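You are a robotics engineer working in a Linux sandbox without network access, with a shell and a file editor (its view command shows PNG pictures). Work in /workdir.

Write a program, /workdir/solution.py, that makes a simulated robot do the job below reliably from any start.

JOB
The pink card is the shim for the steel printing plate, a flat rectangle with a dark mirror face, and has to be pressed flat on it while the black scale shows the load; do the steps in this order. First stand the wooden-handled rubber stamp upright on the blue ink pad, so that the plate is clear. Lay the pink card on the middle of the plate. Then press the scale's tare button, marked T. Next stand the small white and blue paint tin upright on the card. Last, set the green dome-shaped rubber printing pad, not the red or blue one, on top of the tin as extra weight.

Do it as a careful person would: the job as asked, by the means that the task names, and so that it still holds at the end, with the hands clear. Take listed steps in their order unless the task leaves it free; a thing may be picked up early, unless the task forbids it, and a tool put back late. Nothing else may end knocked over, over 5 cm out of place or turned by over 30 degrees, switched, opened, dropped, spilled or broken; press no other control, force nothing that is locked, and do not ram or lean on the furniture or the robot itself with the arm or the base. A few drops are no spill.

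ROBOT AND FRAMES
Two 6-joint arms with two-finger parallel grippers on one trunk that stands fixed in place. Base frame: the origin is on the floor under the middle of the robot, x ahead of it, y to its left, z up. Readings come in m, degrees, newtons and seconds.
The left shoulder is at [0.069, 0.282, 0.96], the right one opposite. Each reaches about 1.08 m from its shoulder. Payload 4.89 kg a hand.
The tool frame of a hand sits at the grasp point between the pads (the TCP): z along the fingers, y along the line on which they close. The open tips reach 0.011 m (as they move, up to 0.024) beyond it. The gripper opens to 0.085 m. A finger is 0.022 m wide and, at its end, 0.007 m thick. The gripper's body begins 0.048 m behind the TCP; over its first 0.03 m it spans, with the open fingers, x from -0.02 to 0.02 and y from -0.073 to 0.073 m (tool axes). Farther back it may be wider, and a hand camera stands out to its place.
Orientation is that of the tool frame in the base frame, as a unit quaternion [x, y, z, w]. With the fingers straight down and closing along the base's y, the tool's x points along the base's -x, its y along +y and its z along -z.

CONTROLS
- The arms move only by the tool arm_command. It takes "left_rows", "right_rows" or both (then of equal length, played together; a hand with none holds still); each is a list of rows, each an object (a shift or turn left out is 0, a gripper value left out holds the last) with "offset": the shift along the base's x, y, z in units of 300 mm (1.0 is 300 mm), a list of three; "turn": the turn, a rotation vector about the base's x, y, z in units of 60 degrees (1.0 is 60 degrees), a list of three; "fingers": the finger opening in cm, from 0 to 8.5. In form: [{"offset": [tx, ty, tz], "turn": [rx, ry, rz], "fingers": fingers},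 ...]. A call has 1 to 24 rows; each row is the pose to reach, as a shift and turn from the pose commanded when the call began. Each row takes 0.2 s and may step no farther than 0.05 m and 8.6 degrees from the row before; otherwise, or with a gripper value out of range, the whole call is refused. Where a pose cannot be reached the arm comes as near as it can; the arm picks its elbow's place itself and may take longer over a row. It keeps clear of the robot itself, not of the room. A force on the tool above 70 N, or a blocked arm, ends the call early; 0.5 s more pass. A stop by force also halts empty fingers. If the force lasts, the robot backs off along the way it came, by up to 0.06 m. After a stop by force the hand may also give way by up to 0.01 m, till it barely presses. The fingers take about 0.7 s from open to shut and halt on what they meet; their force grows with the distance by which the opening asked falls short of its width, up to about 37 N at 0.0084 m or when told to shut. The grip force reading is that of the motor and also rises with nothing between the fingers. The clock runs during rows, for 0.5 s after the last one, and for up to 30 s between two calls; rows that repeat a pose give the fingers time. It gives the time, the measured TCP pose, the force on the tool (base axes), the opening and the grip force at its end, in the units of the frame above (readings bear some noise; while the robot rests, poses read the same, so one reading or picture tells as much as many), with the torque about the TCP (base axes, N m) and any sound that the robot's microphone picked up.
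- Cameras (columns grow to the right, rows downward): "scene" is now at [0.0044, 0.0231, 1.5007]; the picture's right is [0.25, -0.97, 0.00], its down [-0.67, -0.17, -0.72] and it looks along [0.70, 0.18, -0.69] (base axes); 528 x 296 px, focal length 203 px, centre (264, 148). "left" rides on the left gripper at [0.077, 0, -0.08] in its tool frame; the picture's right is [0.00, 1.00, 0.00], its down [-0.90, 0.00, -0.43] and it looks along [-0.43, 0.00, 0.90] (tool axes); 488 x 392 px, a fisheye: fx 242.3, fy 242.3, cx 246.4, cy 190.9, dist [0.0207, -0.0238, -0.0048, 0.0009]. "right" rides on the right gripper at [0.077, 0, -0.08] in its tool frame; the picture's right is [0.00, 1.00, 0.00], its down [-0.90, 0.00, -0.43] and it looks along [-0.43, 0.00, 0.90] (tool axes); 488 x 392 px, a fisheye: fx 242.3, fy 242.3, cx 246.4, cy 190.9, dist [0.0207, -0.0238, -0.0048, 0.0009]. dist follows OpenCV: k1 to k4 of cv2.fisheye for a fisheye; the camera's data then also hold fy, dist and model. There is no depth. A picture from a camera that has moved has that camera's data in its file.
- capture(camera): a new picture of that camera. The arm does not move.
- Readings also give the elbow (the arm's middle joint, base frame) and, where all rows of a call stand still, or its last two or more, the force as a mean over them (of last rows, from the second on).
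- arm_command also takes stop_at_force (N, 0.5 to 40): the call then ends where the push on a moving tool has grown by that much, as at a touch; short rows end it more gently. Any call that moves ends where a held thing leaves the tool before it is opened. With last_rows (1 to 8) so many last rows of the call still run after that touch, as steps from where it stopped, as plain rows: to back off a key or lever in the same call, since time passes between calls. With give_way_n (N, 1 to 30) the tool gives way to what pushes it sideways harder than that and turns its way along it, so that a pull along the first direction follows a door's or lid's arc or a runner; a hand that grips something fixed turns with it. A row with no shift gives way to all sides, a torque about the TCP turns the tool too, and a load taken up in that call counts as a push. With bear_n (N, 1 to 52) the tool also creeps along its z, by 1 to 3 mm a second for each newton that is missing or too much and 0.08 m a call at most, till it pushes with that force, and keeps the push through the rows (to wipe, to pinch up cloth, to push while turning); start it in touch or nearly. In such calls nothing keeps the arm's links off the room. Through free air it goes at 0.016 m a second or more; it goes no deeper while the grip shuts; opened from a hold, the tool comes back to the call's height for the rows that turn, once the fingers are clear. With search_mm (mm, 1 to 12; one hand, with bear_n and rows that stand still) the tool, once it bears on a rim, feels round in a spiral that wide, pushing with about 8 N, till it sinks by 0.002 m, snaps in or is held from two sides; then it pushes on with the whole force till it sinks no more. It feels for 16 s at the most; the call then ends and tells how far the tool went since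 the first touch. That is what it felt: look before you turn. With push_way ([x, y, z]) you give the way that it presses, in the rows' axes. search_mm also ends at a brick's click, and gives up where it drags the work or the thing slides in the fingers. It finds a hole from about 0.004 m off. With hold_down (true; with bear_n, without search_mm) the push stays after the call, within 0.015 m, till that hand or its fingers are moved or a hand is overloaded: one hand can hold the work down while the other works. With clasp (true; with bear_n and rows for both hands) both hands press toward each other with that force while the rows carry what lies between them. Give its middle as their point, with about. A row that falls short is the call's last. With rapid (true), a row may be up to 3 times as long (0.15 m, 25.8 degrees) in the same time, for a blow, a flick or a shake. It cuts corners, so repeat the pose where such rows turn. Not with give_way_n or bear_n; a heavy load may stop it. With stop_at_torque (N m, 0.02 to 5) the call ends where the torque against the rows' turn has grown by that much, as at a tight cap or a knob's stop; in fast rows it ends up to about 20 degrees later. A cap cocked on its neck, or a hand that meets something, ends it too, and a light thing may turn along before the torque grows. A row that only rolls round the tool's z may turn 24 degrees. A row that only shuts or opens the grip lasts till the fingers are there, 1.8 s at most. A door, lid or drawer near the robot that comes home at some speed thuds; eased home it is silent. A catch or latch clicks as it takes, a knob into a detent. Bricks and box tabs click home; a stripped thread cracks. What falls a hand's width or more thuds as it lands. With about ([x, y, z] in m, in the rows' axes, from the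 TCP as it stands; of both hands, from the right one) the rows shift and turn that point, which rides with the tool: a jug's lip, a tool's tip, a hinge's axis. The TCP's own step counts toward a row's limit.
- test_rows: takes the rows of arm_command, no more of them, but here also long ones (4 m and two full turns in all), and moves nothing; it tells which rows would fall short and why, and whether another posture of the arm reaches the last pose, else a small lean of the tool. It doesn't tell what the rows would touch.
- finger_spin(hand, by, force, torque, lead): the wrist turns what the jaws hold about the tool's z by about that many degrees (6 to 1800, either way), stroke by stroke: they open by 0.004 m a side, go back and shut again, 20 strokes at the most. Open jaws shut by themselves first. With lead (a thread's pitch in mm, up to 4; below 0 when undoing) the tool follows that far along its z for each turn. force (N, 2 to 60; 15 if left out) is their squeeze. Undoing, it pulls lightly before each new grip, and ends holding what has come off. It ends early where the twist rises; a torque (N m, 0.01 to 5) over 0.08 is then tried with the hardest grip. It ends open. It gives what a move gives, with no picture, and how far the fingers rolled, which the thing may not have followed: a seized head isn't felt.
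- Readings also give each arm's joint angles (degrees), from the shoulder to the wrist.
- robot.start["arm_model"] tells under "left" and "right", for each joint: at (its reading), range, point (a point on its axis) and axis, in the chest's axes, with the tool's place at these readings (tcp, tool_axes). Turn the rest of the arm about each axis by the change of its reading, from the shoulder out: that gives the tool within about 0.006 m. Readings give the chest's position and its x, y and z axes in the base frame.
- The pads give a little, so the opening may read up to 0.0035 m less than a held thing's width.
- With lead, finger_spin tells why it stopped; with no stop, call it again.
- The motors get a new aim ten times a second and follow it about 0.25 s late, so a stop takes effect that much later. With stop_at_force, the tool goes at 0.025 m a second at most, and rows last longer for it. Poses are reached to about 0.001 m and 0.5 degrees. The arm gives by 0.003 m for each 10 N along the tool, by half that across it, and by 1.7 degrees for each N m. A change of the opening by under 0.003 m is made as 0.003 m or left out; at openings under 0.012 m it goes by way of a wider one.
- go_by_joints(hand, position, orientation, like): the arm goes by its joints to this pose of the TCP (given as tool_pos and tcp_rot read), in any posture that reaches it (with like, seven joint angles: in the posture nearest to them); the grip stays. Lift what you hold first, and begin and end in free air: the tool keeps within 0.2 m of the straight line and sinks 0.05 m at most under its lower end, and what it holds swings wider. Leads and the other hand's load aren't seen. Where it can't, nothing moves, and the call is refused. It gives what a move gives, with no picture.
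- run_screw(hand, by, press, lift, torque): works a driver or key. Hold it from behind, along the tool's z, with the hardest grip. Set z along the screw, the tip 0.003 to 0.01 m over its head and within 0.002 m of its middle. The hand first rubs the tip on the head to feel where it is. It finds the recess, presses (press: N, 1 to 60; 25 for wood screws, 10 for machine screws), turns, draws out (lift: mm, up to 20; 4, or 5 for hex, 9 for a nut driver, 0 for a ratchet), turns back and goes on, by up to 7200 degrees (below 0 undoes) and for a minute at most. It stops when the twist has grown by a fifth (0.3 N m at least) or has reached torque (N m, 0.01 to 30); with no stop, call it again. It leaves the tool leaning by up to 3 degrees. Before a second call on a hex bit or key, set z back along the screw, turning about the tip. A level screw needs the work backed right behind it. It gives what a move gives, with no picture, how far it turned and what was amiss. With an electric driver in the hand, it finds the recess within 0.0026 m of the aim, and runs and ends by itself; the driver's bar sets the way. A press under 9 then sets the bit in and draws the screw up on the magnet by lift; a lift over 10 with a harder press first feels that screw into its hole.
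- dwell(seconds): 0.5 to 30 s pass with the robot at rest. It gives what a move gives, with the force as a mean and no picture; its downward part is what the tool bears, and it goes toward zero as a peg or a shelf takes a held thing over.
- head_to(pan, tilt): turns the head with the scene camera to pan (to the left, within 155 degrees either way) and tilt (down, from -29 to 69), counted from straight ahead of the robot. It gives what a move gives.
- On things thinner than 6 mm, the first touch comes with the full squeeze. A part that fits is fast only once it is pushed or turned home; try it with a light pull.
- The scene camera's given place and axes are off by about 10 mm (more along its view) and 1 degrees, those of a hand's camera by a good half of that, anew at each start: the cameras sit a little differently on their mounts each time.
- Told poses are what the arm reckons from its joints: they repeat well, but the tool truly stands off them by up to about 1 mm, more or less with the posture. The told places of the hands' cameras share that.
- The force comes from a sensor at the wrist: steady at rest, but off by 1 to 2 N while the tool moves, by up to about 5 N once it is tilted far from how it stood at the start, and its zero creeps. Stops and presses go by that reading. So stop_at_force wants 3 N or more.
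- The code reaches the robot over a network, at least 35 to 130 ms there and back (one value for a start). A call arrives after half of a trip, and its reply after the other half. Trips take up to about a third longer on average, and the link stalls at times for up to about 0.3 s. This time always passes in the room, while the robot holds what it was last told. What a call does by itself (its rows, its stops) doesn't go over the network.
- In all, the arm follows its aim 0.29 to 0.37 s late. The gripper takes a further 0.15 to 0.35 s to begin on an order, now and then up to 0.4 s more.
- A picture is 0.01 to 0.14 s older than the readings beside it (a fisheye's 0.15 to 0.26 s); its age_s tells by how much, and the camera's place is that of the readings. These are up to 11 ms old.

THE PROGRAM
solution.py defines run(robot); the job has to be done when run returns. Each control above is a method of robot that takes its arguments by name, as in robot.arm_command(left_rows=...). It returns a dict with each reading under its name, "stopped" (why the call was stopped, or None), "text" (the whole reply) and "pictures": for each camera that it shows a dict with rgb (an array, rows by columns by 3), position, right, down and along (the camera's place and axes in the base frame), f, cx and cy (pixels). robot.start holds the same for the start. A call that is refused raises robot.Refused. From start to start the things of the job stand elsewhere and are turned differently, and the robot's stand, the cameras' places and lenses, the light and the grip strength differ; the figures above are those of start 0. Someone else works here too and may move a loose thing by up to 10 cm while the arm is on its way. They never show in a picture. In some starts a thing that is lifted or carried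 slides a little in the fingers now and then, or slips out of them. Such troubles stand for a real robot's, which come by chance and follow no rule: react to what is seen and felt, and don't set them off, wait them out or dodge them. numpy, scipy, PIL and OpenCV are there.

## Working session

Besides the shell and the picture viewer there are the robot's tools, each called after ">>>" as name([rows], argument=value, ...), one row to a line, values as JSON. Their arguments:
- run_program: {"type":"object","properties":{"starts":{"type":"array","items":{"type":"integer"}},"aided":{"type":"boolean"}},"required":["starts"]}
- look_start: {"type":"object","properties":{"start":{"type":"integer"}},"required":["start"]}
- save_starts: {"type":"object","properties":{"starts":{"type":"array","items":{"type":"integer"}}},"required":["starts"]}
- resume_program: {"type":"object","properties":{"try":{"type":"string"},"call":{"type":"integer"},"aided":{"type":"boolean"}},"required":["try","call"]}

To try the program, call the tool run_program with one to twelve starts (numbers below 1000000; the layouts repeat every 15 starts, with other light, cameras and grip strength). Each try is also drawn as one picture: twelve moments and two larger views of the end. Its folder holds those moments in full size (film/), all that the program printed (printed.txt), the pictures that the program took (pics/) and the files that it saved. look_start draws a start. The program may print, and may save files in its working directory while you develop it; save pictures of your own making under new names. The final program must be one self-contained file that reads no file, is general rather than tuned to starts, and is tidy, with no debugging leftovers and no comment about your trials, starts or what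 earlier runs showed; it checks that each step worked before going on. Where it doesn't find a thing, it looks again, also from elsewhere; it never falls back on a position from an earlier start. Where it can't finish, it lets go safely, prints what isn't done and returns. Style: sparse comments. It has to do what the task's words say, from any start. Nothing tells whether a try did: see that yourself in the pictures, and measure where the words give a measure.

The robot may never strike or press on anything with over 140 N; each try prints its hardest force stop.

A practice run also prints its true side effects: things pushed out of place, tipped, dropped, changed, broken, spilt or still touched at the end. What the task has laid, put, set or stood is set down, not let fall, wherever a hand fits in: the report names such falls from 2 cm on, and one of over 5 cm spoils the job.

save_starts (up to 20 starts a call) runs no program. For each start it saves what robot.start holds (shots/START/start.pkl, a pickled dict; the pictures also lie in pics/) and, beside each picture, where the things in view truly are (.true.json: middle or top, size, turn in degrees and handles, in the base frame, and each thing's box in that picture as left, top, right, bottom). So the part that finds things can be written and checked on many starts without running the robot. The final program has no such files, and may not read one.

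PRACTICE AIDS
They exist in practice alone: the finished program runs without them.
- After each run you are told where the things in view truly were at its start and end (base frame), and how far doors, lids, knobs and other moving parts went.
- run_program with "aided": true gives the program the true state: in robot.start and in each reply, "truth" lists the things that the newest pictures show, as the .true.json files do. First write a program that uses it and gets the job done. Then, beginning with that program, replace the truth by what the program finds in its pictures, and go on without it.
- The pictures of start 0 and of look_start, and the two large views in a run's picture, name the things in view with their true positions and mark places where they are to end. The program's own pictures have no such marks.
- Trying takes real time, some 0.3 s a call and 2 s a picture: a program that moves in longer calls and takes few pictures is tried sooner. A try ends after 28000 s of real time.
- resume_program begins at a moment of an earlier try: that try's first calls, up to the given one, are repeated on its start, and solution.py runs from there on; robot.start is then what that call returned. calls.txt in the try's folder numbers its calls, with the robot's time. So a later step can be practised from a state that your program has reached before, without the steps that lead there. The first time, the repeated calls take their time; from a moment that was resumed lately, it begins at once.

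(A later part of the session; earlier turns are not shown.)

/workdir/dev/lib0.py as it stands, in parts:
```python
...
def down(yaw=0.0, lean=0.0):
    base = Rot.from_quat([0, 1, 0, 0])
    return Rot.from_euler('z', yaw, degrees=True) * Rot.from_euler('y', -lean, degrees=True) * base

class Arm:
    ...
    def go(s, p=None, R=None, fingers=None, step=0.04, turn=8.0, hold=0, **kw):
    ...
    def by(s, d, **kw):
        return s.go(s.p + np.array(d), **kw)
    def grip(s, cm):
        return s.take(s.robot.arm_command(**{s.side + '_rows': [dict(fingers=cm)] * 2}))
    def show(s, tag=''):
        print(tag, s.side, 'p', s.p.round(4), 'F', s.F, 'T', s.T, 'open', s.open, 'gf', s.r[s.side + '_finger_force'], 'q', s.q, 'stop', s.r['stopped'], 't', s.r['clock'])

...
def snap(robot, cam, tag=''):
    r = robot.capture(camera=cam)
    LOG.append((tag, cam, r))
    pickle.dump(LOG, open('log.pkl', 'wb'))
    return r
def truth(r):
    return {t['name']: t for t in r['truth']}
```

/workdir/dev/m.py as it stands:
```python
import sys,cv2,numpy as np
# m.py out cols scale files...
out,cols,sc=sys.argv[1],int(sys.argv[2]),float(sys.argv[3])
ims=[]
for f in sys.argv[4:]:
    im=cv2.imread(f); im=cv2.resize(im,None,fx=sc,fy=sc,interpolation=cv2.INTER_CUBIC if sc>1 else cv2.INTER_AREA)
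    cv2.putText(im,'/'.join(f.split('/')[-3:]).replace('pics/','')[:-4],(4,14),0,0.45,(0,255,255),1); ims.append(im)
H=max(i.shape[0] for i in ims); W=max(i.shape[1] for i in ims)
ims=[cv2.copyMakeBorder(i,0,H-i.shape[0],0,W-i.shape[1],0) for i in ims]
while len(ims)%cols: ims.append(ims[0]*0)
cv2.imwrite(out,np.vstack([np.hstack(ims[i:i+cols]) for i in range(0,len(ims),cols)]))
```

View /workdir/v/a.png

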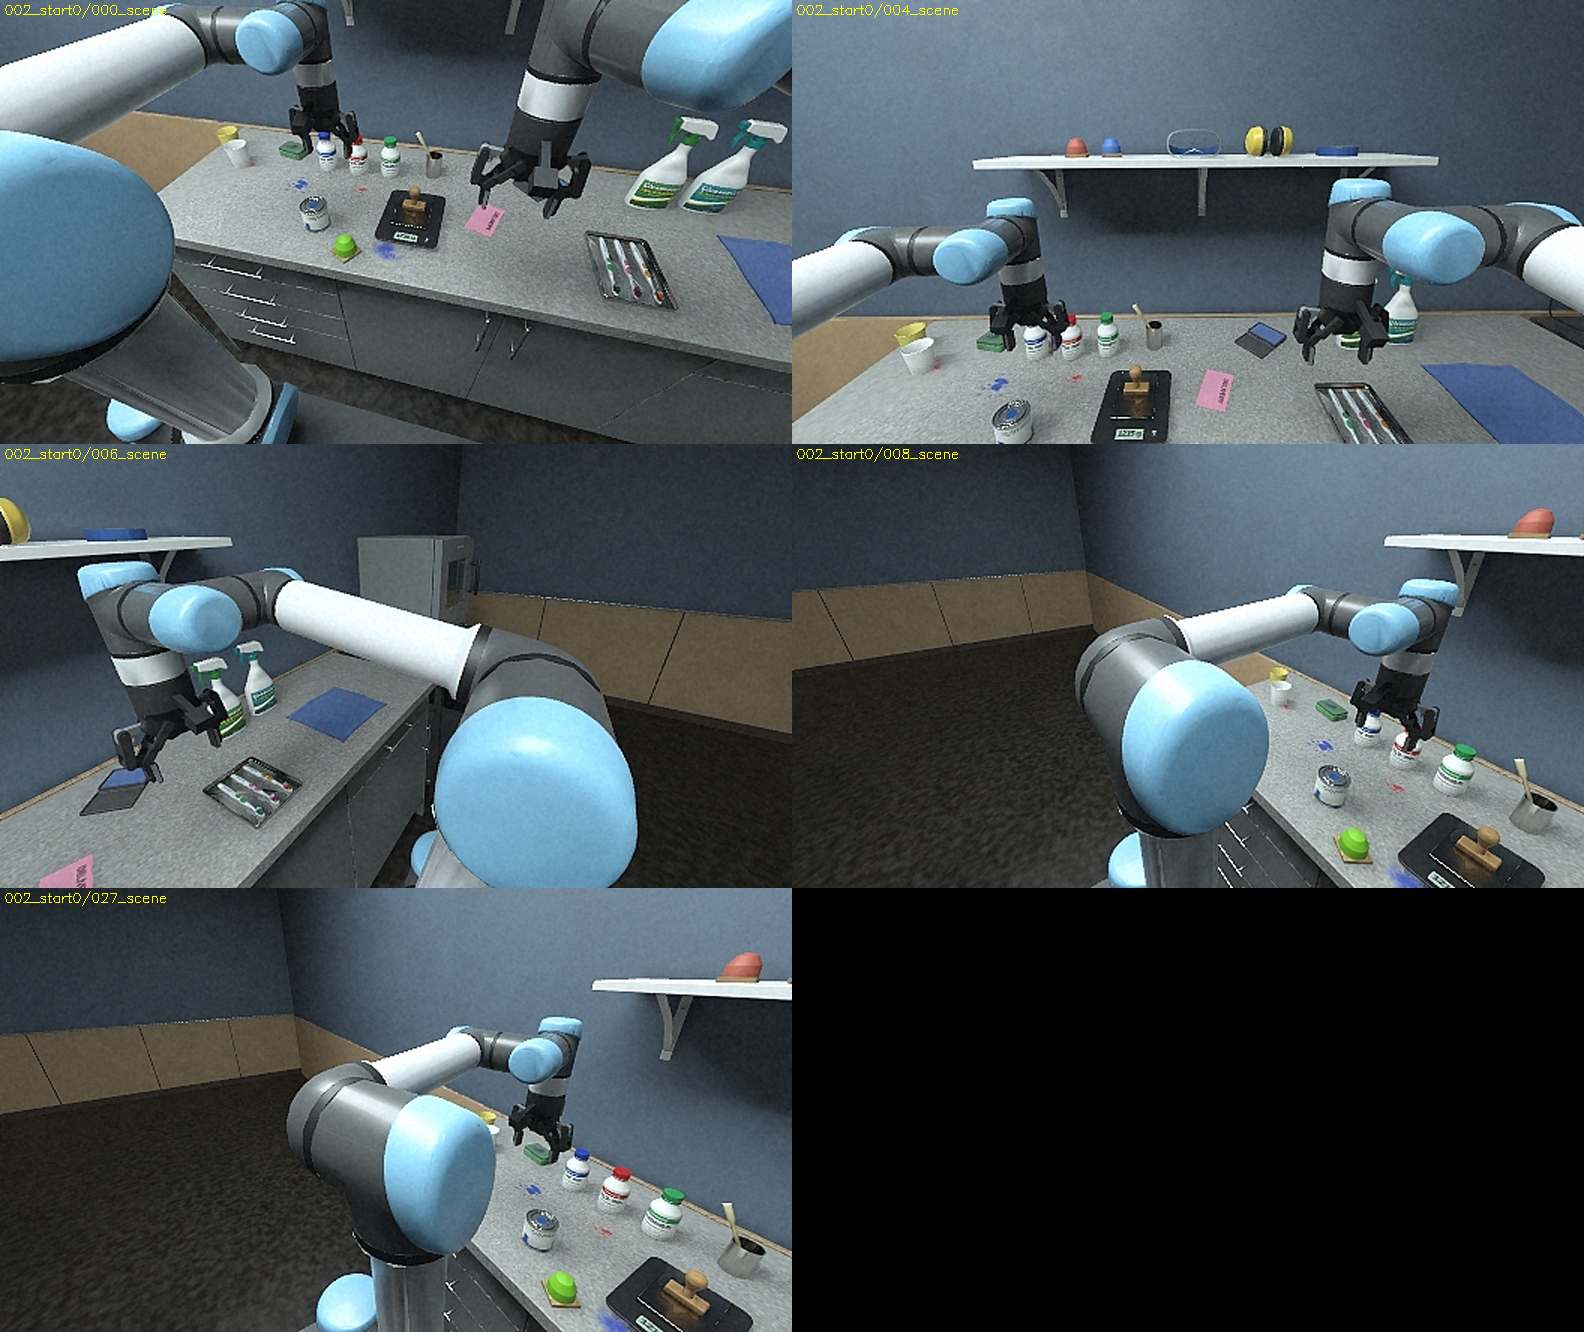

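View /workdir/v/b.png

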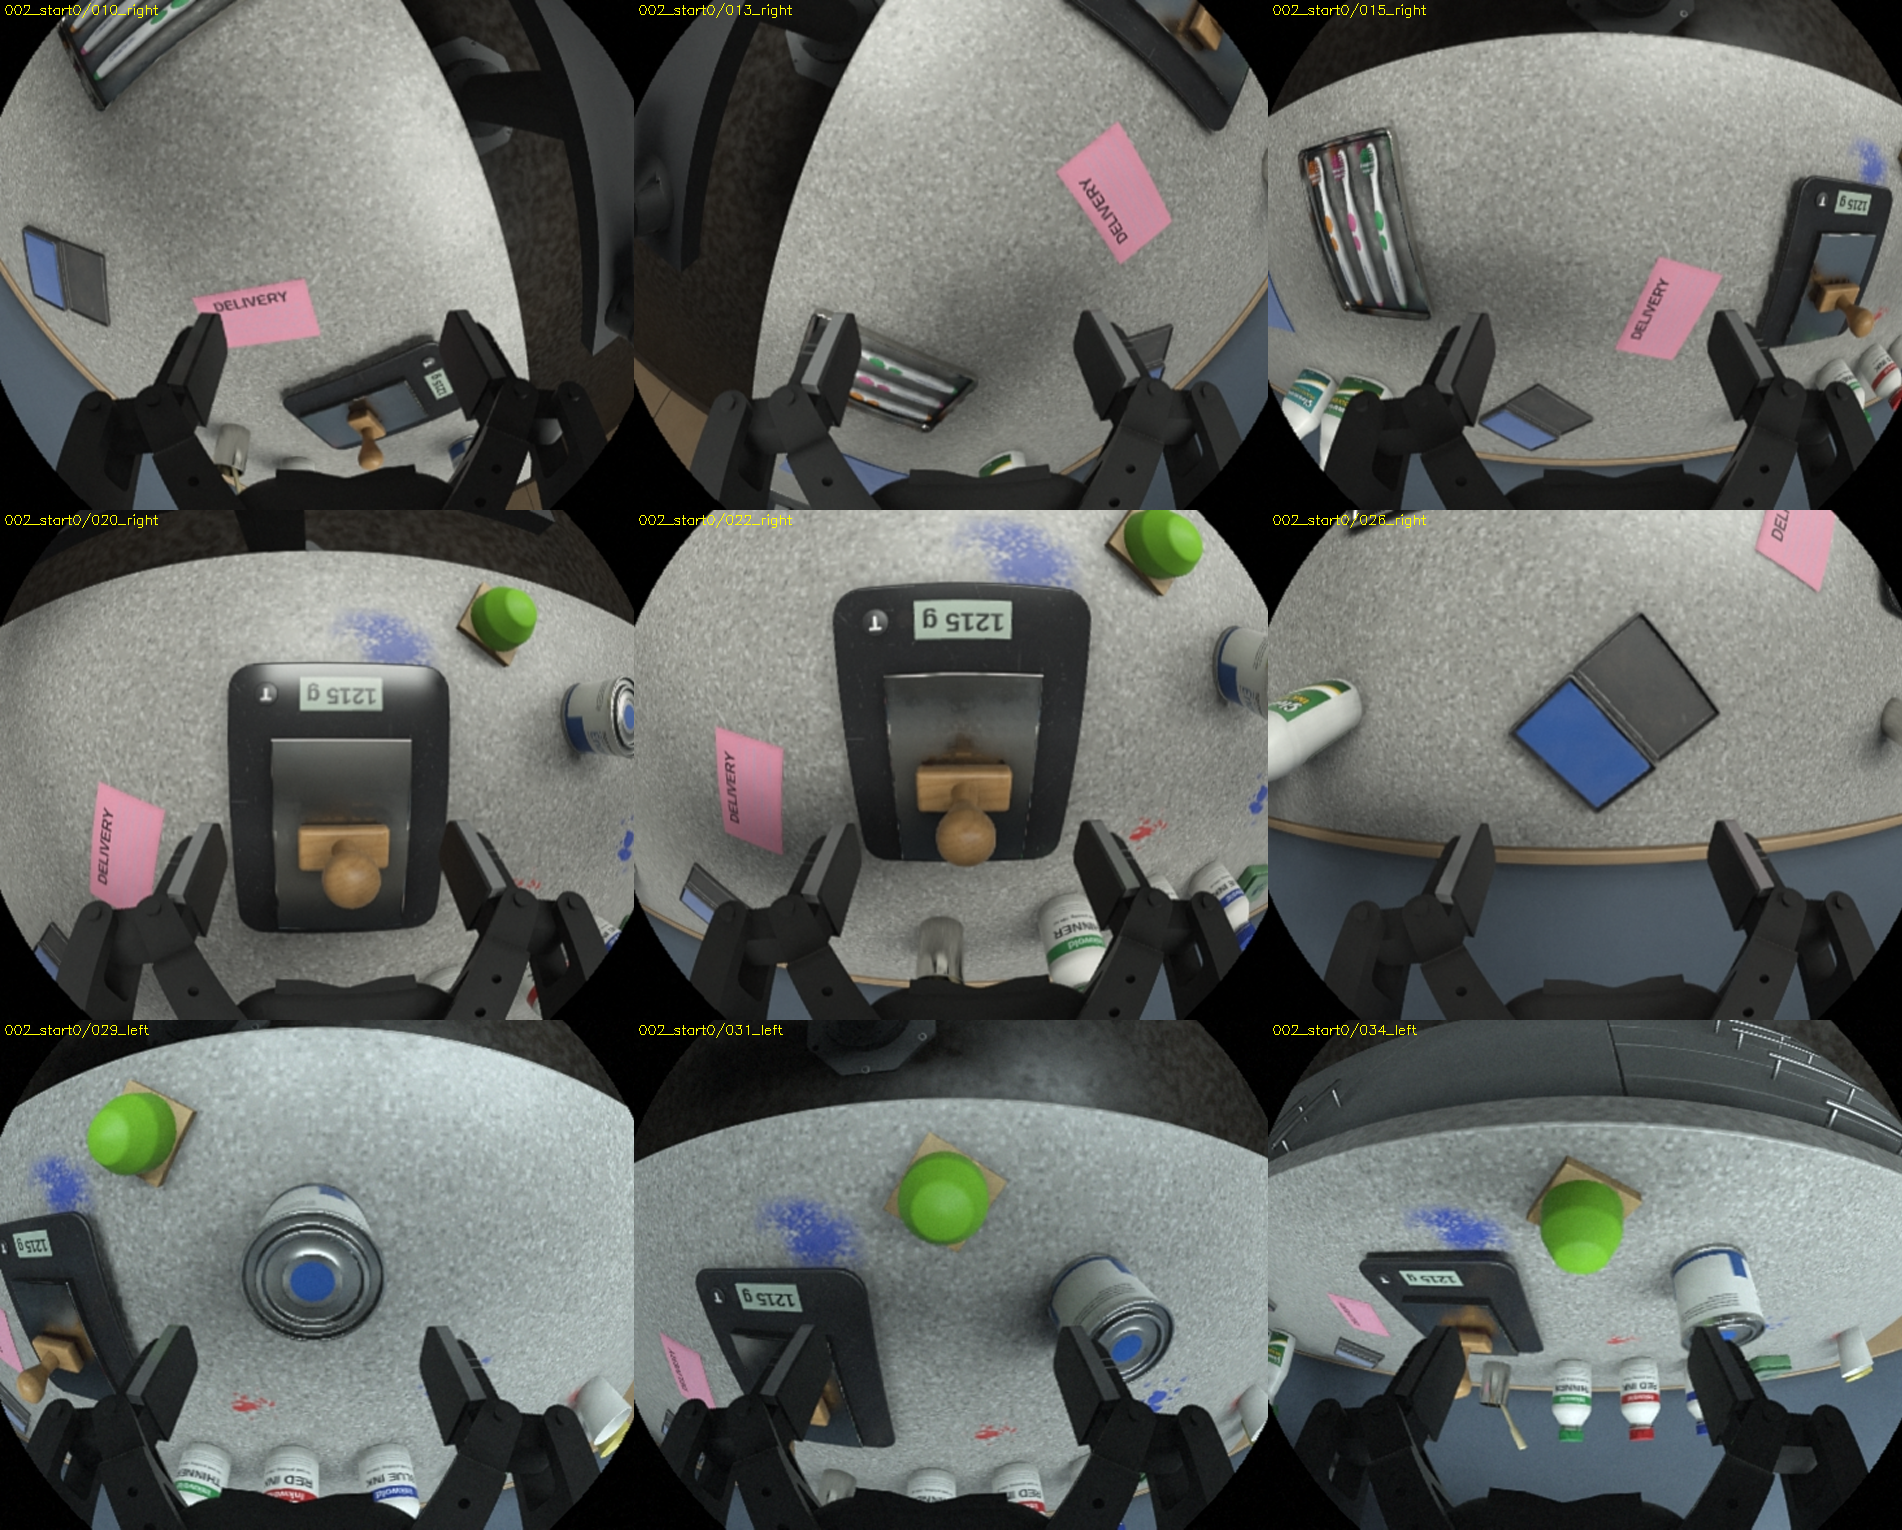

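```bash
cd /workdir; cat > dev/kin.py <<'E'
import numpy as np,pickle
from scipy.spatial.transform import Rotation as Rot
from scipy.optimize import least_squares
st=pickle.load(open('/workdir/shots/0/start.pkl','rb'))
M=st['arm_model']; chest=np.array(st['chest position'])
def fk(side,q):
    m=M[side]; R=np.eye(3); t=np.zeros(3); pts=[]
    for i in range(7):
        p=np.array(m['point'][i]); a=np.array(m['axis'][i])
        pts.append(R@p+t+chest)
        Ri=Rot.from_rotvec(a*np.radians(q[i]-m['at'][i])).as_matrix()
        t=R@(p-Ri@p)+t; R=R@Ri
    return R@np.array(m['tcp'])+t+chest, R@np.array(m['tool_axes']).T, np.array(pts)
def ik(side,p,R,q0):
    def f(x):
        P,Q,_=fk(side,np.insert(x,2,0)); return np.r_[P-p,0.3*Rot.from_matrix(Q@R.T).as_rotvec()]
    r=least_squares(f,np.delete(q0,2),x_scale=30); return np.insert(r.x,2,0),np.linalg.norm(r.fun)
def pinchR(psi,tilt,sgn):
    z=np.array([np.cos(np.radians(tilt))*np.cos(np.radians(psi)),np.cos(np.radians(tilt))*np.sin(np.radians(psi)),-np.sin(np.radians(tilt))])
    x=sgn*np.array([-np.sin(np.radians(psi)),np.cos(np.radians(psi)),0]); return np.c_[x,np.cross(z,x),z]
if __name__=='__main__':
    np.set_printoptions(precision=2,suppress=True,linewidth=200)
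    for side in('right','left'):
      for edge in(0.30,0.40):
        for y in (-0.25,-0.1):
          for psi in (0,-30):
            q=np.array(M[side]['at'],float); s=''
            for tilt in(90,60,45,30,20,10):
                q,e=ik(side,np.array([edge-0.025,y,0.912]),pinchR(psi,tilt,-1),q)
                if tilt in(30,10): s+=' | t%d q %s w1 %s'%(tilt,np.delete(q,2).round(0).astype(int),fk(side,q)[2][4])+(' ERR' if e>1e-3 else '')
            print(side,edge,y,psi,s)
E
python3 dev/kin.py
cat > dev/vis.py <<'E'
import numpy as np,cv2
def project(c,P):
    d=np.asarray(P,float)-c['position']; x,y,z=d@c['right'],d@c['down'],d@c['along']
    if c.get('model')=='fisheye':
        r=np.hypot(x,y)+1e-12; t=np.arctan2(r,z); k=c['dist']; t2=t*t
        s=t*(1+t2*(k[0]+t2*(k[1]+t2*(k[2]+t2*k[3]))))/r
        return np.stack([c['cx']+c['f']*x*s,c['cy']+c['f']*y*s],-1)
    return np.stack([c['cx']+c['f']*x/z,c['cy']+c['f']*y/z],-1)
def ortho(c,z,x0,x1,y0,y1,res):
    X,Y=np.meshgrid(np.arange(x1,x0,-res),np.arange(y1,y0,-res),indexing='ij')
    uv=project(c,np.dstack([X,Y,np.full_like(X,z)])).astype(np.float32)
    return cv2.remap(c['rgb'],uv[...,0],uv[...,1],cv2.INTER_LINEAR)
E
python3 -c "
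import sys; sys.path.insert(0,'dev')
from vis import *; import pickle
ims=[]
for s in (9,12):
  st=pickle.load(open(f'shots/{s}/start.pkl','rb'))
  for z in (0.91,0.7975):
    im=ortho(st['pictures']['scene'],z,-0.2,1.0,-0.8,0.8,0.002)[:,:,::-1].copy()
    for x in np.arange(-0.1,1,0.1):
        r=int(round((1-x)/0.002)); cv2.line(im,(0,r),(800,r),(0,255,255),1); cv2.putText(im,'%.1f'%x,(0,r),0,0.4,(0,255,255))
    for y in np.arange(-0.6,.7,0.2):
        r=int(round((0.8-y)/0.002)); cv2.line(im,(r,0),(r,600),(0,160,160),1)
    ims.append(im)
cv2.imwrite('v/a.png',np.vstack([np.hstack(ims[:2]),np.hstack(ims[2:])]))
"
```

```text
right 0.3 -0.25 0  | t30 q [ 36  57 175 286 121 -70] w1 [ 0.09 -0.39  0.95] | t10 q [ 47  75 162 312 136 -80] w1 [ 0.11 -0.36  0.86]
right 0.3 -0.25 -30  | t30 q [ 54   2 159 171 149 -12] w1 [ 0.14 -0.3   1.02] | t10 q [ 61  22 158 177 170   4] w1 [ 0.13 -0.28  0.96]
right 0.3 -0.1 0  | t30 q [ 64  20 150 207 141 -44] w1 [ 0.15 -0.23  0.97] | t10 q [ 70  47 142 252 157 -65] w1 [ 0.14 -0.19  0.86]
right 0.3 -0.1 -30  | t30 q [ 67  11 134 133 149  14] w1 [ 0.17 -0.13  1.05] | t10 q [ 71  20 128 100 165  49] w1 [ 0.17 -0.09  1.03]
right 0.4 -0.25 0  | t30 q [ 16  34 167 260 104 -82] w1 [ 0.15 -0.39  0.95] | t10 q [ 20  66 159 304 110 -86] w1 [ 0.16 -0.38  0.86]
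right 0.4 -0.25 -30  | t30 q [ 38  17 153 204 143 -39] w1 [ 0.21 -0.3   0.98] | t10 q [ 44  47 146 250 161 -59] w1 [ 0.22 -0.26  0.87]
right 0.4 -0.1 0  | t30 q [ 48  25 146 220 130 -61] w1 [ 0.22 -0.23  0.96] | t10 q [ 53  47 138 260 141 -77] w1 [ 0.22 -0.2   0.86]
right 0.4 -0.1 -30  | t30 q [ 55  19 132 160 150 -10] w1 [ 0.24 -0.15  1.02] | t10 q [ 59  32 132 170 170  -6] w1 [ 0.23 -0.13  0.94]
left 0.3 -0.25 0  | t30 q [ 78  42  93 155 148 157] w1 [ 0.17 -0.13  1.  ] | t10 q [ 80  56  88 187 166 136] w1 [ 0.15 -0.16  0.89]
left 0.3 -0.25 -30  | t30 q [ 73  40 107 199 126 115] w1 [ 0.2  -0.05  0.95] | t10 q [ 75  54 101 231 134 100] w1 [ 0.19 -0.07  0.86]
left 0.3 -0.1 0  | t30 q [ 74  30 119 174 147 151] w1 [0.16 0.02 0.99] | t10 q [ 78  47 114 212 164 128] w1 [ 0.15 -0.01  0.88]
left 0.3 -0.1 -30  | t30 q [ 67  31 132 217 121 110] w1 [0.19 0.11 0.95] | t10 q [ 69  48 126 251 129  98] w1 [0.18 0.08 0.86]
left 0.4 -0.25 0  | t30 q [ 70  45  90 166 144 143] w1 [ 0.25 -0.13  0.98] | t10 q [ 72  60  82 202 159 118] w1 [ 0.24 -0.16  0.87]
left 0.4 -0.25 -30  | t30 q [ 63  42 103 201 118 108] w1 [ 0.28 -0.04  0.95] | t10 q [ 65  55  98 231 124  97] w1 [ 0.27 -0.06  0.86]
left 0.4 -0.1 0  | t30 q [ 64  34 116 187 141 136] w1 [0.24 0.03 0.97] | t10 q [ 67  51 109 225 155 112] w1 [ 0.24 -0.01  0.86]
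left 0.4 -0.1 -30  | t30 q [ 54  33 128 218 111 103] w1 [0.27 0.12 0.95] | t10 q [ 56  48 123 250 116  95] w1 [0.26 0.11 0.86]
```

View /workdir/v/a.png

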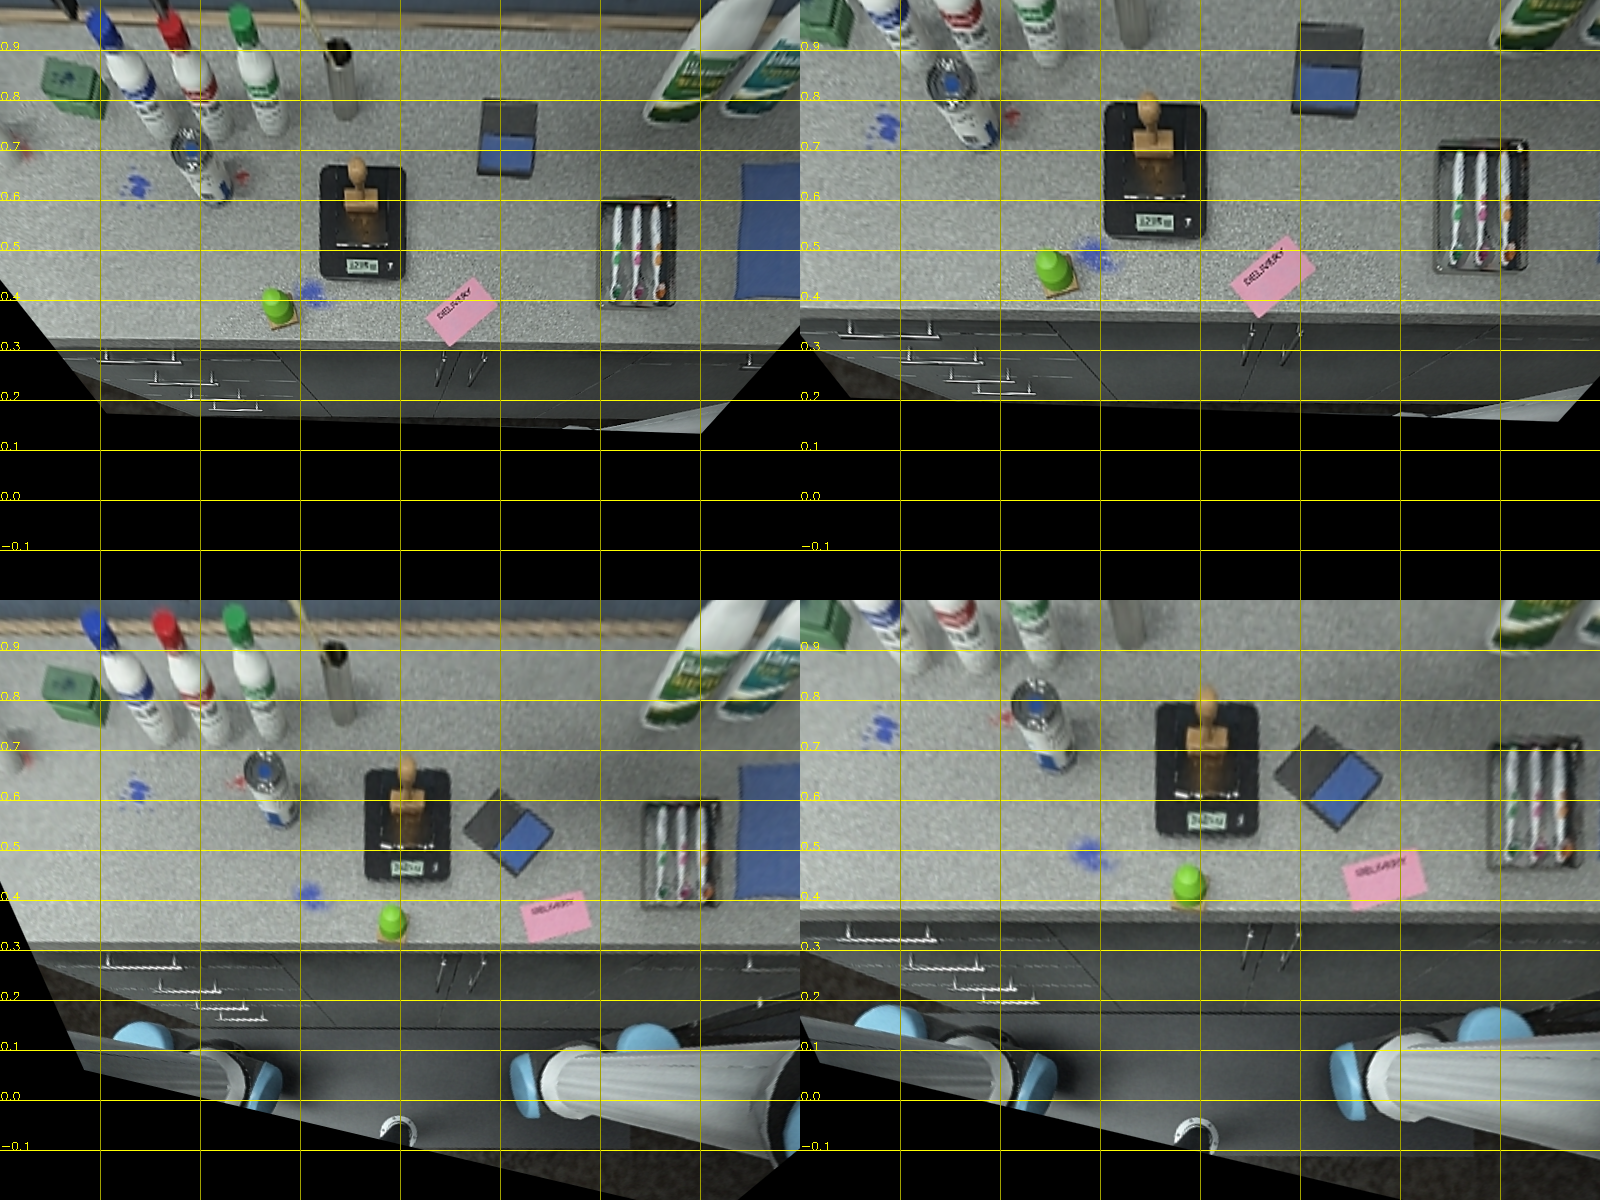

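```bash
cd /workdir; cat > dev/e2.py <<'E'
def card(r, tag=''):
    t = truth(r).get('delivery card')
    print(tag, 'card', t and {k: t[k] for k in t if k not in ('name', 'box')})
    return t
def run(robot):
    L, R = Arm(robot, 'left'), Arm(robot, 'right')
    c = card(robot.start)
    p = np.array(c['centre'])
    R.go([0.5, -0.2, 0.96], down(0))
    for o in (8.5, 6.0, 4.0, 2.0, 0):
        R.grip(o); R.go([0.5, -0.2, 0.94])
        R.by([0, 0, -0.03], step=0.002, stop_at_force=3); R.show('touch %s' % o)
        R.by([0, 0, 0.02])
    yaw = (c['yaw'] + 90) % 180 - 90
    R.go([p[0], p[1], 0.97], down(yaw), fingers=4.0)
    snap(robot, 'right')
    R.go([p[0], p[1], 0.94])
    R.by([0, 0, -0.03], step=0.002, stop_at_force=3); R.show('touch'); print(R.r['text'][:200]); card(R.r)
    R.go([0.40, -0.12, R.p[2]], down(0), step=0.01, turn=4, bear_n=5); R.show('drag'); card(R.r); print(R.r['text'][:200])
    R.go([0.32, -0.12, R.p[2]], down(0), step=0.01, turn=4, bear_n=5); R.show('drag'); card(R.r)
    R.by([0, 0, 0.08]); card(R.r)
    card(snap(robot, 'right'))
    R.go([0.45, -0.35, 1.1])
E
cat dev/lib0.py dev/e2.py > solution.py
```

```text
(no output)
```

>>> run_program(starts=[9], aided=true)

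```text
start 9: the program ran to its end; ended at 42 s after 30 calls; force stops 0; side effects: none; picture: runs/003_start9/film.png
truly, at the start (base frame, m): rubber stamp middle [0.55, 0.073, 0.977], turned 90.0 degrees; stamp pad top [0.67, -0.208, 0.924], turned -94.0 degrees; delivery card middle [0.366, -0.124, 0.911], turned -49.0 degrees; steel printing plate middle [0.55, 0.073, 0.933], turned 90.0 degrees; ink scale tare button middle [0.442, 0.018, 0.929], slid to -0.0 (shut 0.0, open 0.002); small enamel tin middle [0.604, 0.369, 0.946], turned 147.0 degrees; spare printing pad middle [0.361, 0.237, 0.938], turned -163.0 degrees; thinner cap middle [0.738, 0.25, 1.033], turned -96.0 degrees; red ink cap middle [0.728, 0.36, 1.033], turned -82.0 degrees; printed green-grip toothbrush middle [0.478, -0.427, 0.923], turned 178.0 degrees; solvent spray trigger middle [0.758, -0.493, 1.135], turned to -0.0 degrees (shut 0.0, open 20.0); printed pink-grip toothbrush middle [0.478, -0.467, 0.923], turned 180.0 degrees; ink pad middle [0.706, -0.211, 0.918], turned -94.0 degrees; blue ink cap middle [0.728, 0.47, 1.033], turned -90.0 degrees; steel curing tray middle [0.478, -0.467, 0.918], turned 90.0 degrees; thinner bottle middle [0.738, 0.25, 0.974], turned -96.0 degrees
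truly, at the end (base frame, m): rubber stamp middle [0.55, 0.073, 0.977], turned 90.0 degrees; stamp pad top [0.67, -0.208, 0.924], turned -94.0 degrees; delivery card middle [0.328, -0.12, 0.911], turned -25.0 degrees; steel printing plate middle [0.55, 0.073, 0.933], turned 90.0 degrees; ink scale tare button middle [0.442, 0.018, 0.929], slid to -0.0 (shut 0.0, open 0.002); small enamel tin middle [0.604, 0.369, 0.946], turned 147.0 degrees; spare printing pad middle [0.361, 0.237, 0.938], turned -163.0 degrees; printed green-grip toothbrush middle [0.478, -0.427, 0.923], turned 178.0 degrees; printed pink-grip toothbrush middle [0.478, -0.467, 0.923], turned 180.0 degrees; steel curing tray middle [0.478, -0.467, 0.918], turned 90.0 degrees; printed orange-grip toothbrush middle [0.478, -0.507, 0.923], turned -178.0 degrees; thinner cap middle [0.738, 0.25, 1.033], turned -96.0 degrees; red ink cap middle [0.728, 0.36, 1.033], turned -82.0 degrees; ink pad middle [0.706, -0.211, 0.918], turned -94.0 degrees; solvent spray trigger middle [0.758, -0.493, 1.135], turned to -0.0 degrees (shut 0.0, open 20.0); blue ink cap middle [0.728, 0.47, 1.033], turned -90.0 degrees
truly, parts that move: ink scale tare button slides from 0 (shut) to 2 (open) mm: -0 at the start, -0 to -0 on the way, -0 at the end; solvent spray trigger turns from 0 (shut) to 20 (open) degrees: -0 at the start, -0 to -0 on the way, -0 at the end
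16.6, 122.2, 90.0, 10.8] stop stopped in row 6 (right hand): the force on the tool changed by as much as was asked; the commanded pose now lies on the row's line, as far along as the tool got t 17.9
touch 2.0 right p [ 0.5007 -0.2001  0.9342] F [0.5 0.7 0.3] T [-0.09  0.1   0.  ] open 0.0204 gf 0.0 q [10.7, 5.5, 0.0, 116.4, 121.9, 90.0, 10.7] stop stopped in row 5 (right hand): the force on the tool changed by as much as was asked; the commanded pose now lies on the row's line, as far along as the tool got t 22.9
touch 0 right p [ 0.5006 -0.2001  0.9341] F [0.1 0.6 0.6] T [-0.06  0.03  0.  ] open 0.0 gf 30.4 q [10.7, 5.5, 0.0, 116.4, 121.9, 90.0, 10.7] stop stopped in row 6 (right hand): the force on the tool changed by as much as was asked; the commanded pose now lies on the row's line, as far along as the tool got t 27.8
touch right p [ 0.3662 -0.1246  0.9351] F [ 0.3  0.9 -0.1] T [-0.12  0.04  0.01] open 0.04 gf 0.3 q [25.6, -3.9, 0.0, 125.8, 121.9, 90.0, 74.9] stop stopped in row 5 (right hand): the force on the tool changed by as much as was asked; the commanded pose now lies on the row's line, as far along as the tool got t 33.3
clock: 33.3
left_tool_pos: [0.4837, 0.2828, 1.2162]
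left_tcp_rot: [0.001, 1.0, 0.001, 0.001]
left_ft_force: [0.6, 0.0, 0.1]
left_ft_torque: [0.01, 0.08, 0.0]
left_opening: 0.0853
left_finger_force: 0.
 card {'centre': [0.366, -0.124, 0.911], 'size': [0.127, 0.076, 0.002], 'yaw': -49.0, 'tilt': 0, 'foot_top_z': [0.91, 0.912]}
drag right p [ 0.4002 -0.1192  0.9346] F [-2.5 -0.6  7.6] T [-0.02  0.03 -0.06] open 0.0405 gf 1.3 q [24.3, 0.3, 0.0, 121.8, 122.0, 90.0, 24.3] stop None t 36.5
 card {'centre': [0.392, -0.119, 0.911], 'size': [0.127, 0.076, 0.002], 'yaw': -26.0, 'tilt': 0, 'foot_top_z': [0.91, 0.912]}
clock: 36.5
left_tool_pos: [0.4835, 0.2827, 1.2163]
left_tcp_rot: [0.001, 1.0, 0.001, 0.001]
left_ft_force: [0.3, 0.0, 0.1]
left_ft_torque: [0.01, 0.05, -0.01]
left_opening: 0.0853
left_finger_force: 
drag right p [ 0.3202 -0.1199  0.9346] F [2.3 1.2 4.5] T [-0.13  0.04  0.01] open 0.04 gf 0.1 q [29.4, -8.3, 0.0, 129.6, 121.5, 90.0, 29.3] stop None t 39.0
 card {'centre': [0.328, -0.12, 0.911], 'size': [0.127, 0.076, 0.002], 'yaw': -25.0, 'tilt': 0, 'foot_top_z': [0.91, 0.912]}
 card {'centre': [0.328, -0.12, 0.911], 'size': [0.127, 0.076, 0.002], 'yaw': -25.0, 'tilt': 0, 'foot_top_z': [0.91, 0.912]}
 card {'centre': [0.328, -0.12, 0.911], 'size': [0.127, 0.076, 0.002], 'yaw': -25.0, 'tilt': 0, 'foot_top_z': [0.91, 0.912]}
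```

```bash
cd /workdir; grep touch runs/003_start9/printed.txt | cut -c1-110; tail -5 runs/003_start9/calls.txt
sed -i "s/'stop', s.r\['stopped'\], 't'/'stop', s.r['stopped'] and s.r['stopped'][15:75], 't'/" dev/lib0.py
cat >> dev/lib0.py <<'E'
def card(r, tag=''):
    t = truth(r).get('delivery card')
    print(tag, 'card', t and [t[k] for k in ('centre', 'size', 'yaw', 'tilt', 'foot_top_z')])
    return t
def pinchR(psi, tilt, sgn=-1):
    psi, tilt = np.radians(psi), np.radians(tilt)
    z = np.array([np.cos(tilt) * np.cos(psi), np.cos(tilt) * np.sin(psi), -np.sin(tilt)])
    x = sgn * np.array([-np.sin(psi), np.cos(psi), 0])
    return Rot.from_matrix(np.c_[x, np.cross(z, x), z])
E
cat > dev/e3.py <<'E'
def run(robot):
    L, R = Arm(robot, 'left'), Arm(robot, 'right')
    c = card(snap(robot, 'scene'))
    robot.head_to(pan=-15, tilt=62)
    p = np.array(c['centre']); yaw = c['yaw']
    u = np.array([np.cos(np.radians(yaw)), np.sin(np.radians(yaw)), 0])
    end = p - 0.0635 * u
    R.go([0.42, -0.33, 1.02], down(70, 25)); R.show()
    L.go([0.38, -0.05, 1.1], pinchR(yaw, 90)); L.show()
    tilt = 20
    Q = pinchR(yaw, tilt); z = Q.apply([0, 0, 1])
    L.go(end - 0.06 * u + [0, 0, 0.1], pinchR(yaw, 50), fingers=3.0); L.show()
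    L.go(end - 0.06 * u + [0, 0, 0.01], Q); L.show()
    snap(robot, 'left'); snap(robot, 'right')
    L.go(end - 0.004 * z, step=0.01); L.show(); card(L.r)
    snap(robot, 'left'); snap(robot, 'right')
    L.grip(0); L.show(); card(L.r)
    snap(robot, 'left'); snap(robot, 'right')
    for i in range(4):
        L.by(u * 0.002 + [0, 0, 0.012], step=0.004); L.show(); card(L.r)
    snap(robot, 'left'); snap(robot, 'right'); snap(robot, 'scene')
E
cat dev/lib0.py dev/e3.py > solution.py
```

```text
touch 8.5 right p [ 0.5003 -0.1999  0.9208] F [ 0.4 -0.4 -0.1] T [0.08 0.04 0.01] open 0.0853 gf 0.2 q [10.8, 
touch 6.0 right p [ 0.5002 -0.1998  0.9289] F [0.2 0.5 0. ] T [-0.06  0.08  0.  ] open 0.0603 gf 0.0 q [10.8, 
touch 4.0 right p [ 0.4997 -0.1998  0.9326] F [0.8 1.  0.7] T [-0.16  0.14  0.01] open 0.0405 gf 0.0 q [10.8, 
touch 2.0 right p [ 0.5007 -0.2001  0.9342] F [0.5 0.7 0.3] T [-0.09  0.1   0.  ] open 0.0204 gf 0.0 q [10.7, 
touch 0 right p [ 0.5006 -0.2001  0.9341] F [0.1 0.6 0.6] T [-0.06  0.03  0.  ] open 0.0 gf 30.4 q [10.7, 5.5,
touch right p [ 0.3662 -0.1246  0.9351] F [ 0.3  0.9 -0.1] T [-0.12  0.04  0.01] open 0.04 gf 0.3 q [25.6, -3.
26 36.5 s arm_command
27 39.0 s arm_command
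28 40.1 s arm_command
29 40.2 s capture
30 42.3 s arm_command
```

>>> resume_program(try="003_start9", call=30, aided=true)

```text
start 9: the program ran to its end; ended at 63 s after 21 calls; force stops 0; side effects: batch card is still touched; picture: runs/004_start9/film.png
truly, at the start (base frame, m): rubber stamp middle [0.55, 0.073, 0.977], turned 90.0 degrees; stamp pad top [0.67, -0.208, 0.924], turned -94.0 degrees; delivery card middle [0.366, -0.124, 0.911], turned -49.0 degrees; steel printing plate middle [0.55, 0.073, 0.933], turned 90.0 degrees; ink scale tare button middle [0.442, 0.018, 0.929], slid to -0.0 (shut 0.0, open 0.002); small enamel tin middle [0.604, 0.369, 0.946], turned 147.0 degrees; spare printing pad middle [0.361, 0.237, 0.938], turned -163.0 degrees; thinner cap middle [0.738, 0.25, 1.033], turned -96.0 degrees; red ink cap middle [0.728, 0.36, 1.033], turned -82.0 degrees; printed green-grip toothbrush middle [0.478, -0.427, 0.923], turned 178.0 degrees; solvent spray trigger middle [0.758, -0.493, 1.135], turned to -0.0 degrees (shut 0.0, open 20.0); printed pink-grip toothbrush middle [0.478, -0.467, 0.923], turned 180.0 degrees; ink pad middle [0.706, -0.211, 0.918], turned -94.0 degrees; blue ink cap middle [0.728, 0.47, 1.033], turned -90.0 degrees; steel curing tray middle [0.478, -0.467, 0.918], turned 90.0 degrees; thinner bottle middle [0.738, 0.25, 0.974], turned -96.0 degrees
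truly, at the end (base frame, m): rubber stamp middle [0.55, 0.073, 0.977], turned 90.0 degrees; stamp pad top [0.67, -0.208, 0.924], turned -94.0 degrees; delivery card middle [0.332, -0.121, 0.936], turned -24.0 degrees; steel printing plate middle [0.55, 0.073, 0.933], turned 90.0 degrees; ink scale tare button middle [0.442, 0.018, 0.929], slid to -0.0 (shut 0.0, open 0.002); small enamel tin middle [0.604, 0.369, 0.946], turned 147.0 degrees; spare printing pad middle [0.361, 0.237, 0.938], turned -163.0 degrees; printed green-grip toothbrush middle [0.478, -0.427, 0.923], turned 178.0 degrees; printed pink-grip toothbrush middle [0.478, -0.467, 0.923], turned 180.0 degrees; steel curing tray middle [0.478, -0.467, 0.918], turned 90.0 degrees; printed orange-grip toothbrush middle [0.478, -0.507, 0.923], turned -178.0 degrees; ink scale middle [0.528, 0.073, 0.919], turned -90.0 degrees; ink pad middle [0.706, -0.211, 0.918], turned -94.0 degrees; solvent spray trigger middle [0.758, -0.493, 1.135], turned to -0.0 degrees (shut 0.0, open 20.0); solvent spray middle [0.758, -0.53, 1.045], turned -90.0 degrees
truly, parts that move: ink scale tare button slides from 0 (shut) to 2 (open) mm: -0 at the start, -0 to -0 on the way, -0 at the end; solvent spray trigger turns from 0 (shut) to 20 (open) degrees: -0 at the start, -0 to -0 on the way, -0 at the end; left ink bench cupboard door turns from 0 (shut) to 94 (open) degrees: 0 at the start, 0 to 0 on the way, 0 at the end
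 card [[0.328, -0.12, 0.911], [0.127, 0.076, 0.002], -25.0, 0, [0.91, 0.912]]
 right p [ 0.4201 -0.3296  1.02  ] F [ 0.1  0.2 -0.7] T [ 0.07 -0.03  0.02] open 0.04 gf 0.0 q [-25.5, -25.8, 0.0, 130.5, 102.7, 65.0, -96.2] stop None t 46.4
 left p [ 0.3796 -0.0505  1.0995] F [0.4 0.5 0.3] T [-0.08  0.07  0.  ] open 0.0853 gf 0.0 q [42.4, 8.6, 0.0, 87.0, 95.6, 90.5, 107.3] stop None t 49.1
 left p [ 0.2163 -0.0675  1.0113] F [ 1.8 -0.4  0.8] T [ 0.01  0.22 -0.08] open 0.0304 gf 0.1 q [69.2, 0.4, 0.0, 127.3, 158.9, 116.1, 127.1] stop None t 51.0
 left p [ 0.2161 -0.0677  0.9214] F [ 2.  -1.1  1.3] T [0.01 0.12 0.  ] open 0.0304 gf 0.0 q [77.4, 36.0, 0.0, 133.8, 229.0, 137.9, 113.3] stop None t 52.5
 left p [ 0.2678 -0.0913  0.9122] F [ 1.9 -0.9  1. ] T [-0.01  0.1  -0.02] open 0.0304 gf 0.0 q [70.9, 39.2, 0.0, 129.3, 231.1, 132.5, 108.8] stop None t 54.6
 card [[0.328, -0.12, 0.911], [0.127, 0.076, 0.002], -25.0, 0, [0.91, 0.912]]
 left p [ 0.2676 -0.0912  0.9169] F [ 2.4 -1.5 13.1] T [-0.43 -0.69  0.01] open 0.0064 gf 39.5 q [71.2, 39.9, 0.0, 128.9, 233.6, 133.1, 107.7] stop None t 56.6
 card [[0.328, -0.119, 0.911], [0.127, 0.076, 0.002], -24.0, 0, [0.91, 0.912]]
 left p [ 0.2682 -0.0919  0.9263] F [0.5 0.2 6.7] T [-0.41 -0.55 -0.01] open 0.0048 gf 37.7 q [71.1, 37.9, 0.0, 129.1, 231.2, 133.0, 108.2] stop None t 58.3
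 card [[0.329, -0.12, 0.916], [0.127, 0.076, 0.002], -24.0, 5, [0.909, 0.922]]
 left p [ 0.2708 -0.0931  0.9376] F [ 1.8 -0.5  3.7] T [-0.24 -0.18 -0.01] open 0.0032 gf 35.9 q [70.7, 35.5, 0.0, 129.3, 228.4, 132.5, 108.5] stop None t 59.8
 card [[0.33, -0.121, 0.922], [0.127, 0.076, 0.002], -24.0, 11, [0.908, 0.935]]
 left p [ 0.2728 -0.0936  0.9486] F [ 2.7 -1.5  1.5] T [-0.11 -0.07  0.  ] open 0.0028 gf 35.3 q [70.4, 33.3, 0.0, 129.4, 225.7, 132.1, 108.5] stop None t 61.3
 card [[0.331, -0.121, 0.928], [0.127, 0.076, 0.002], -24.0, 16, [0.908, 0.947]]
 left p [ 0.2741 -0.0941  0.9596] F [ 2.2 -1.1  0.9] T [ 0.    0.11 -0.03] open 0.0024 gf 34.9 q [70.2, 31.3, 0.0, 129.4, 223.5, 131.8, 108.5] stop None t 62.8
 card [[0.332, -0.121, 0.937], [0.127, 0.076, 0.002], -24.0, 19, [0.914, 0.959]]
```

```bash
cd /workdir; python3 dev/m.py v/b.png 4 0.95 $(ls runs/004_start9/pics/*left.png | tail -n 4) $(ls runs/004_start9/pics/*right.png | tail -n 4) $(ls runs/004_start9/pics/*scene.png | tail -n 1); ls runs/004_start9/film
```

```text
00_0s.png
01_7s.png
02_13s.png
03_24s.png
04_31s.png
05_37s.png
06_42s.png
07_42s.png
08_49s.png
09_60s.png
10_63s.png
11_63s.png
```

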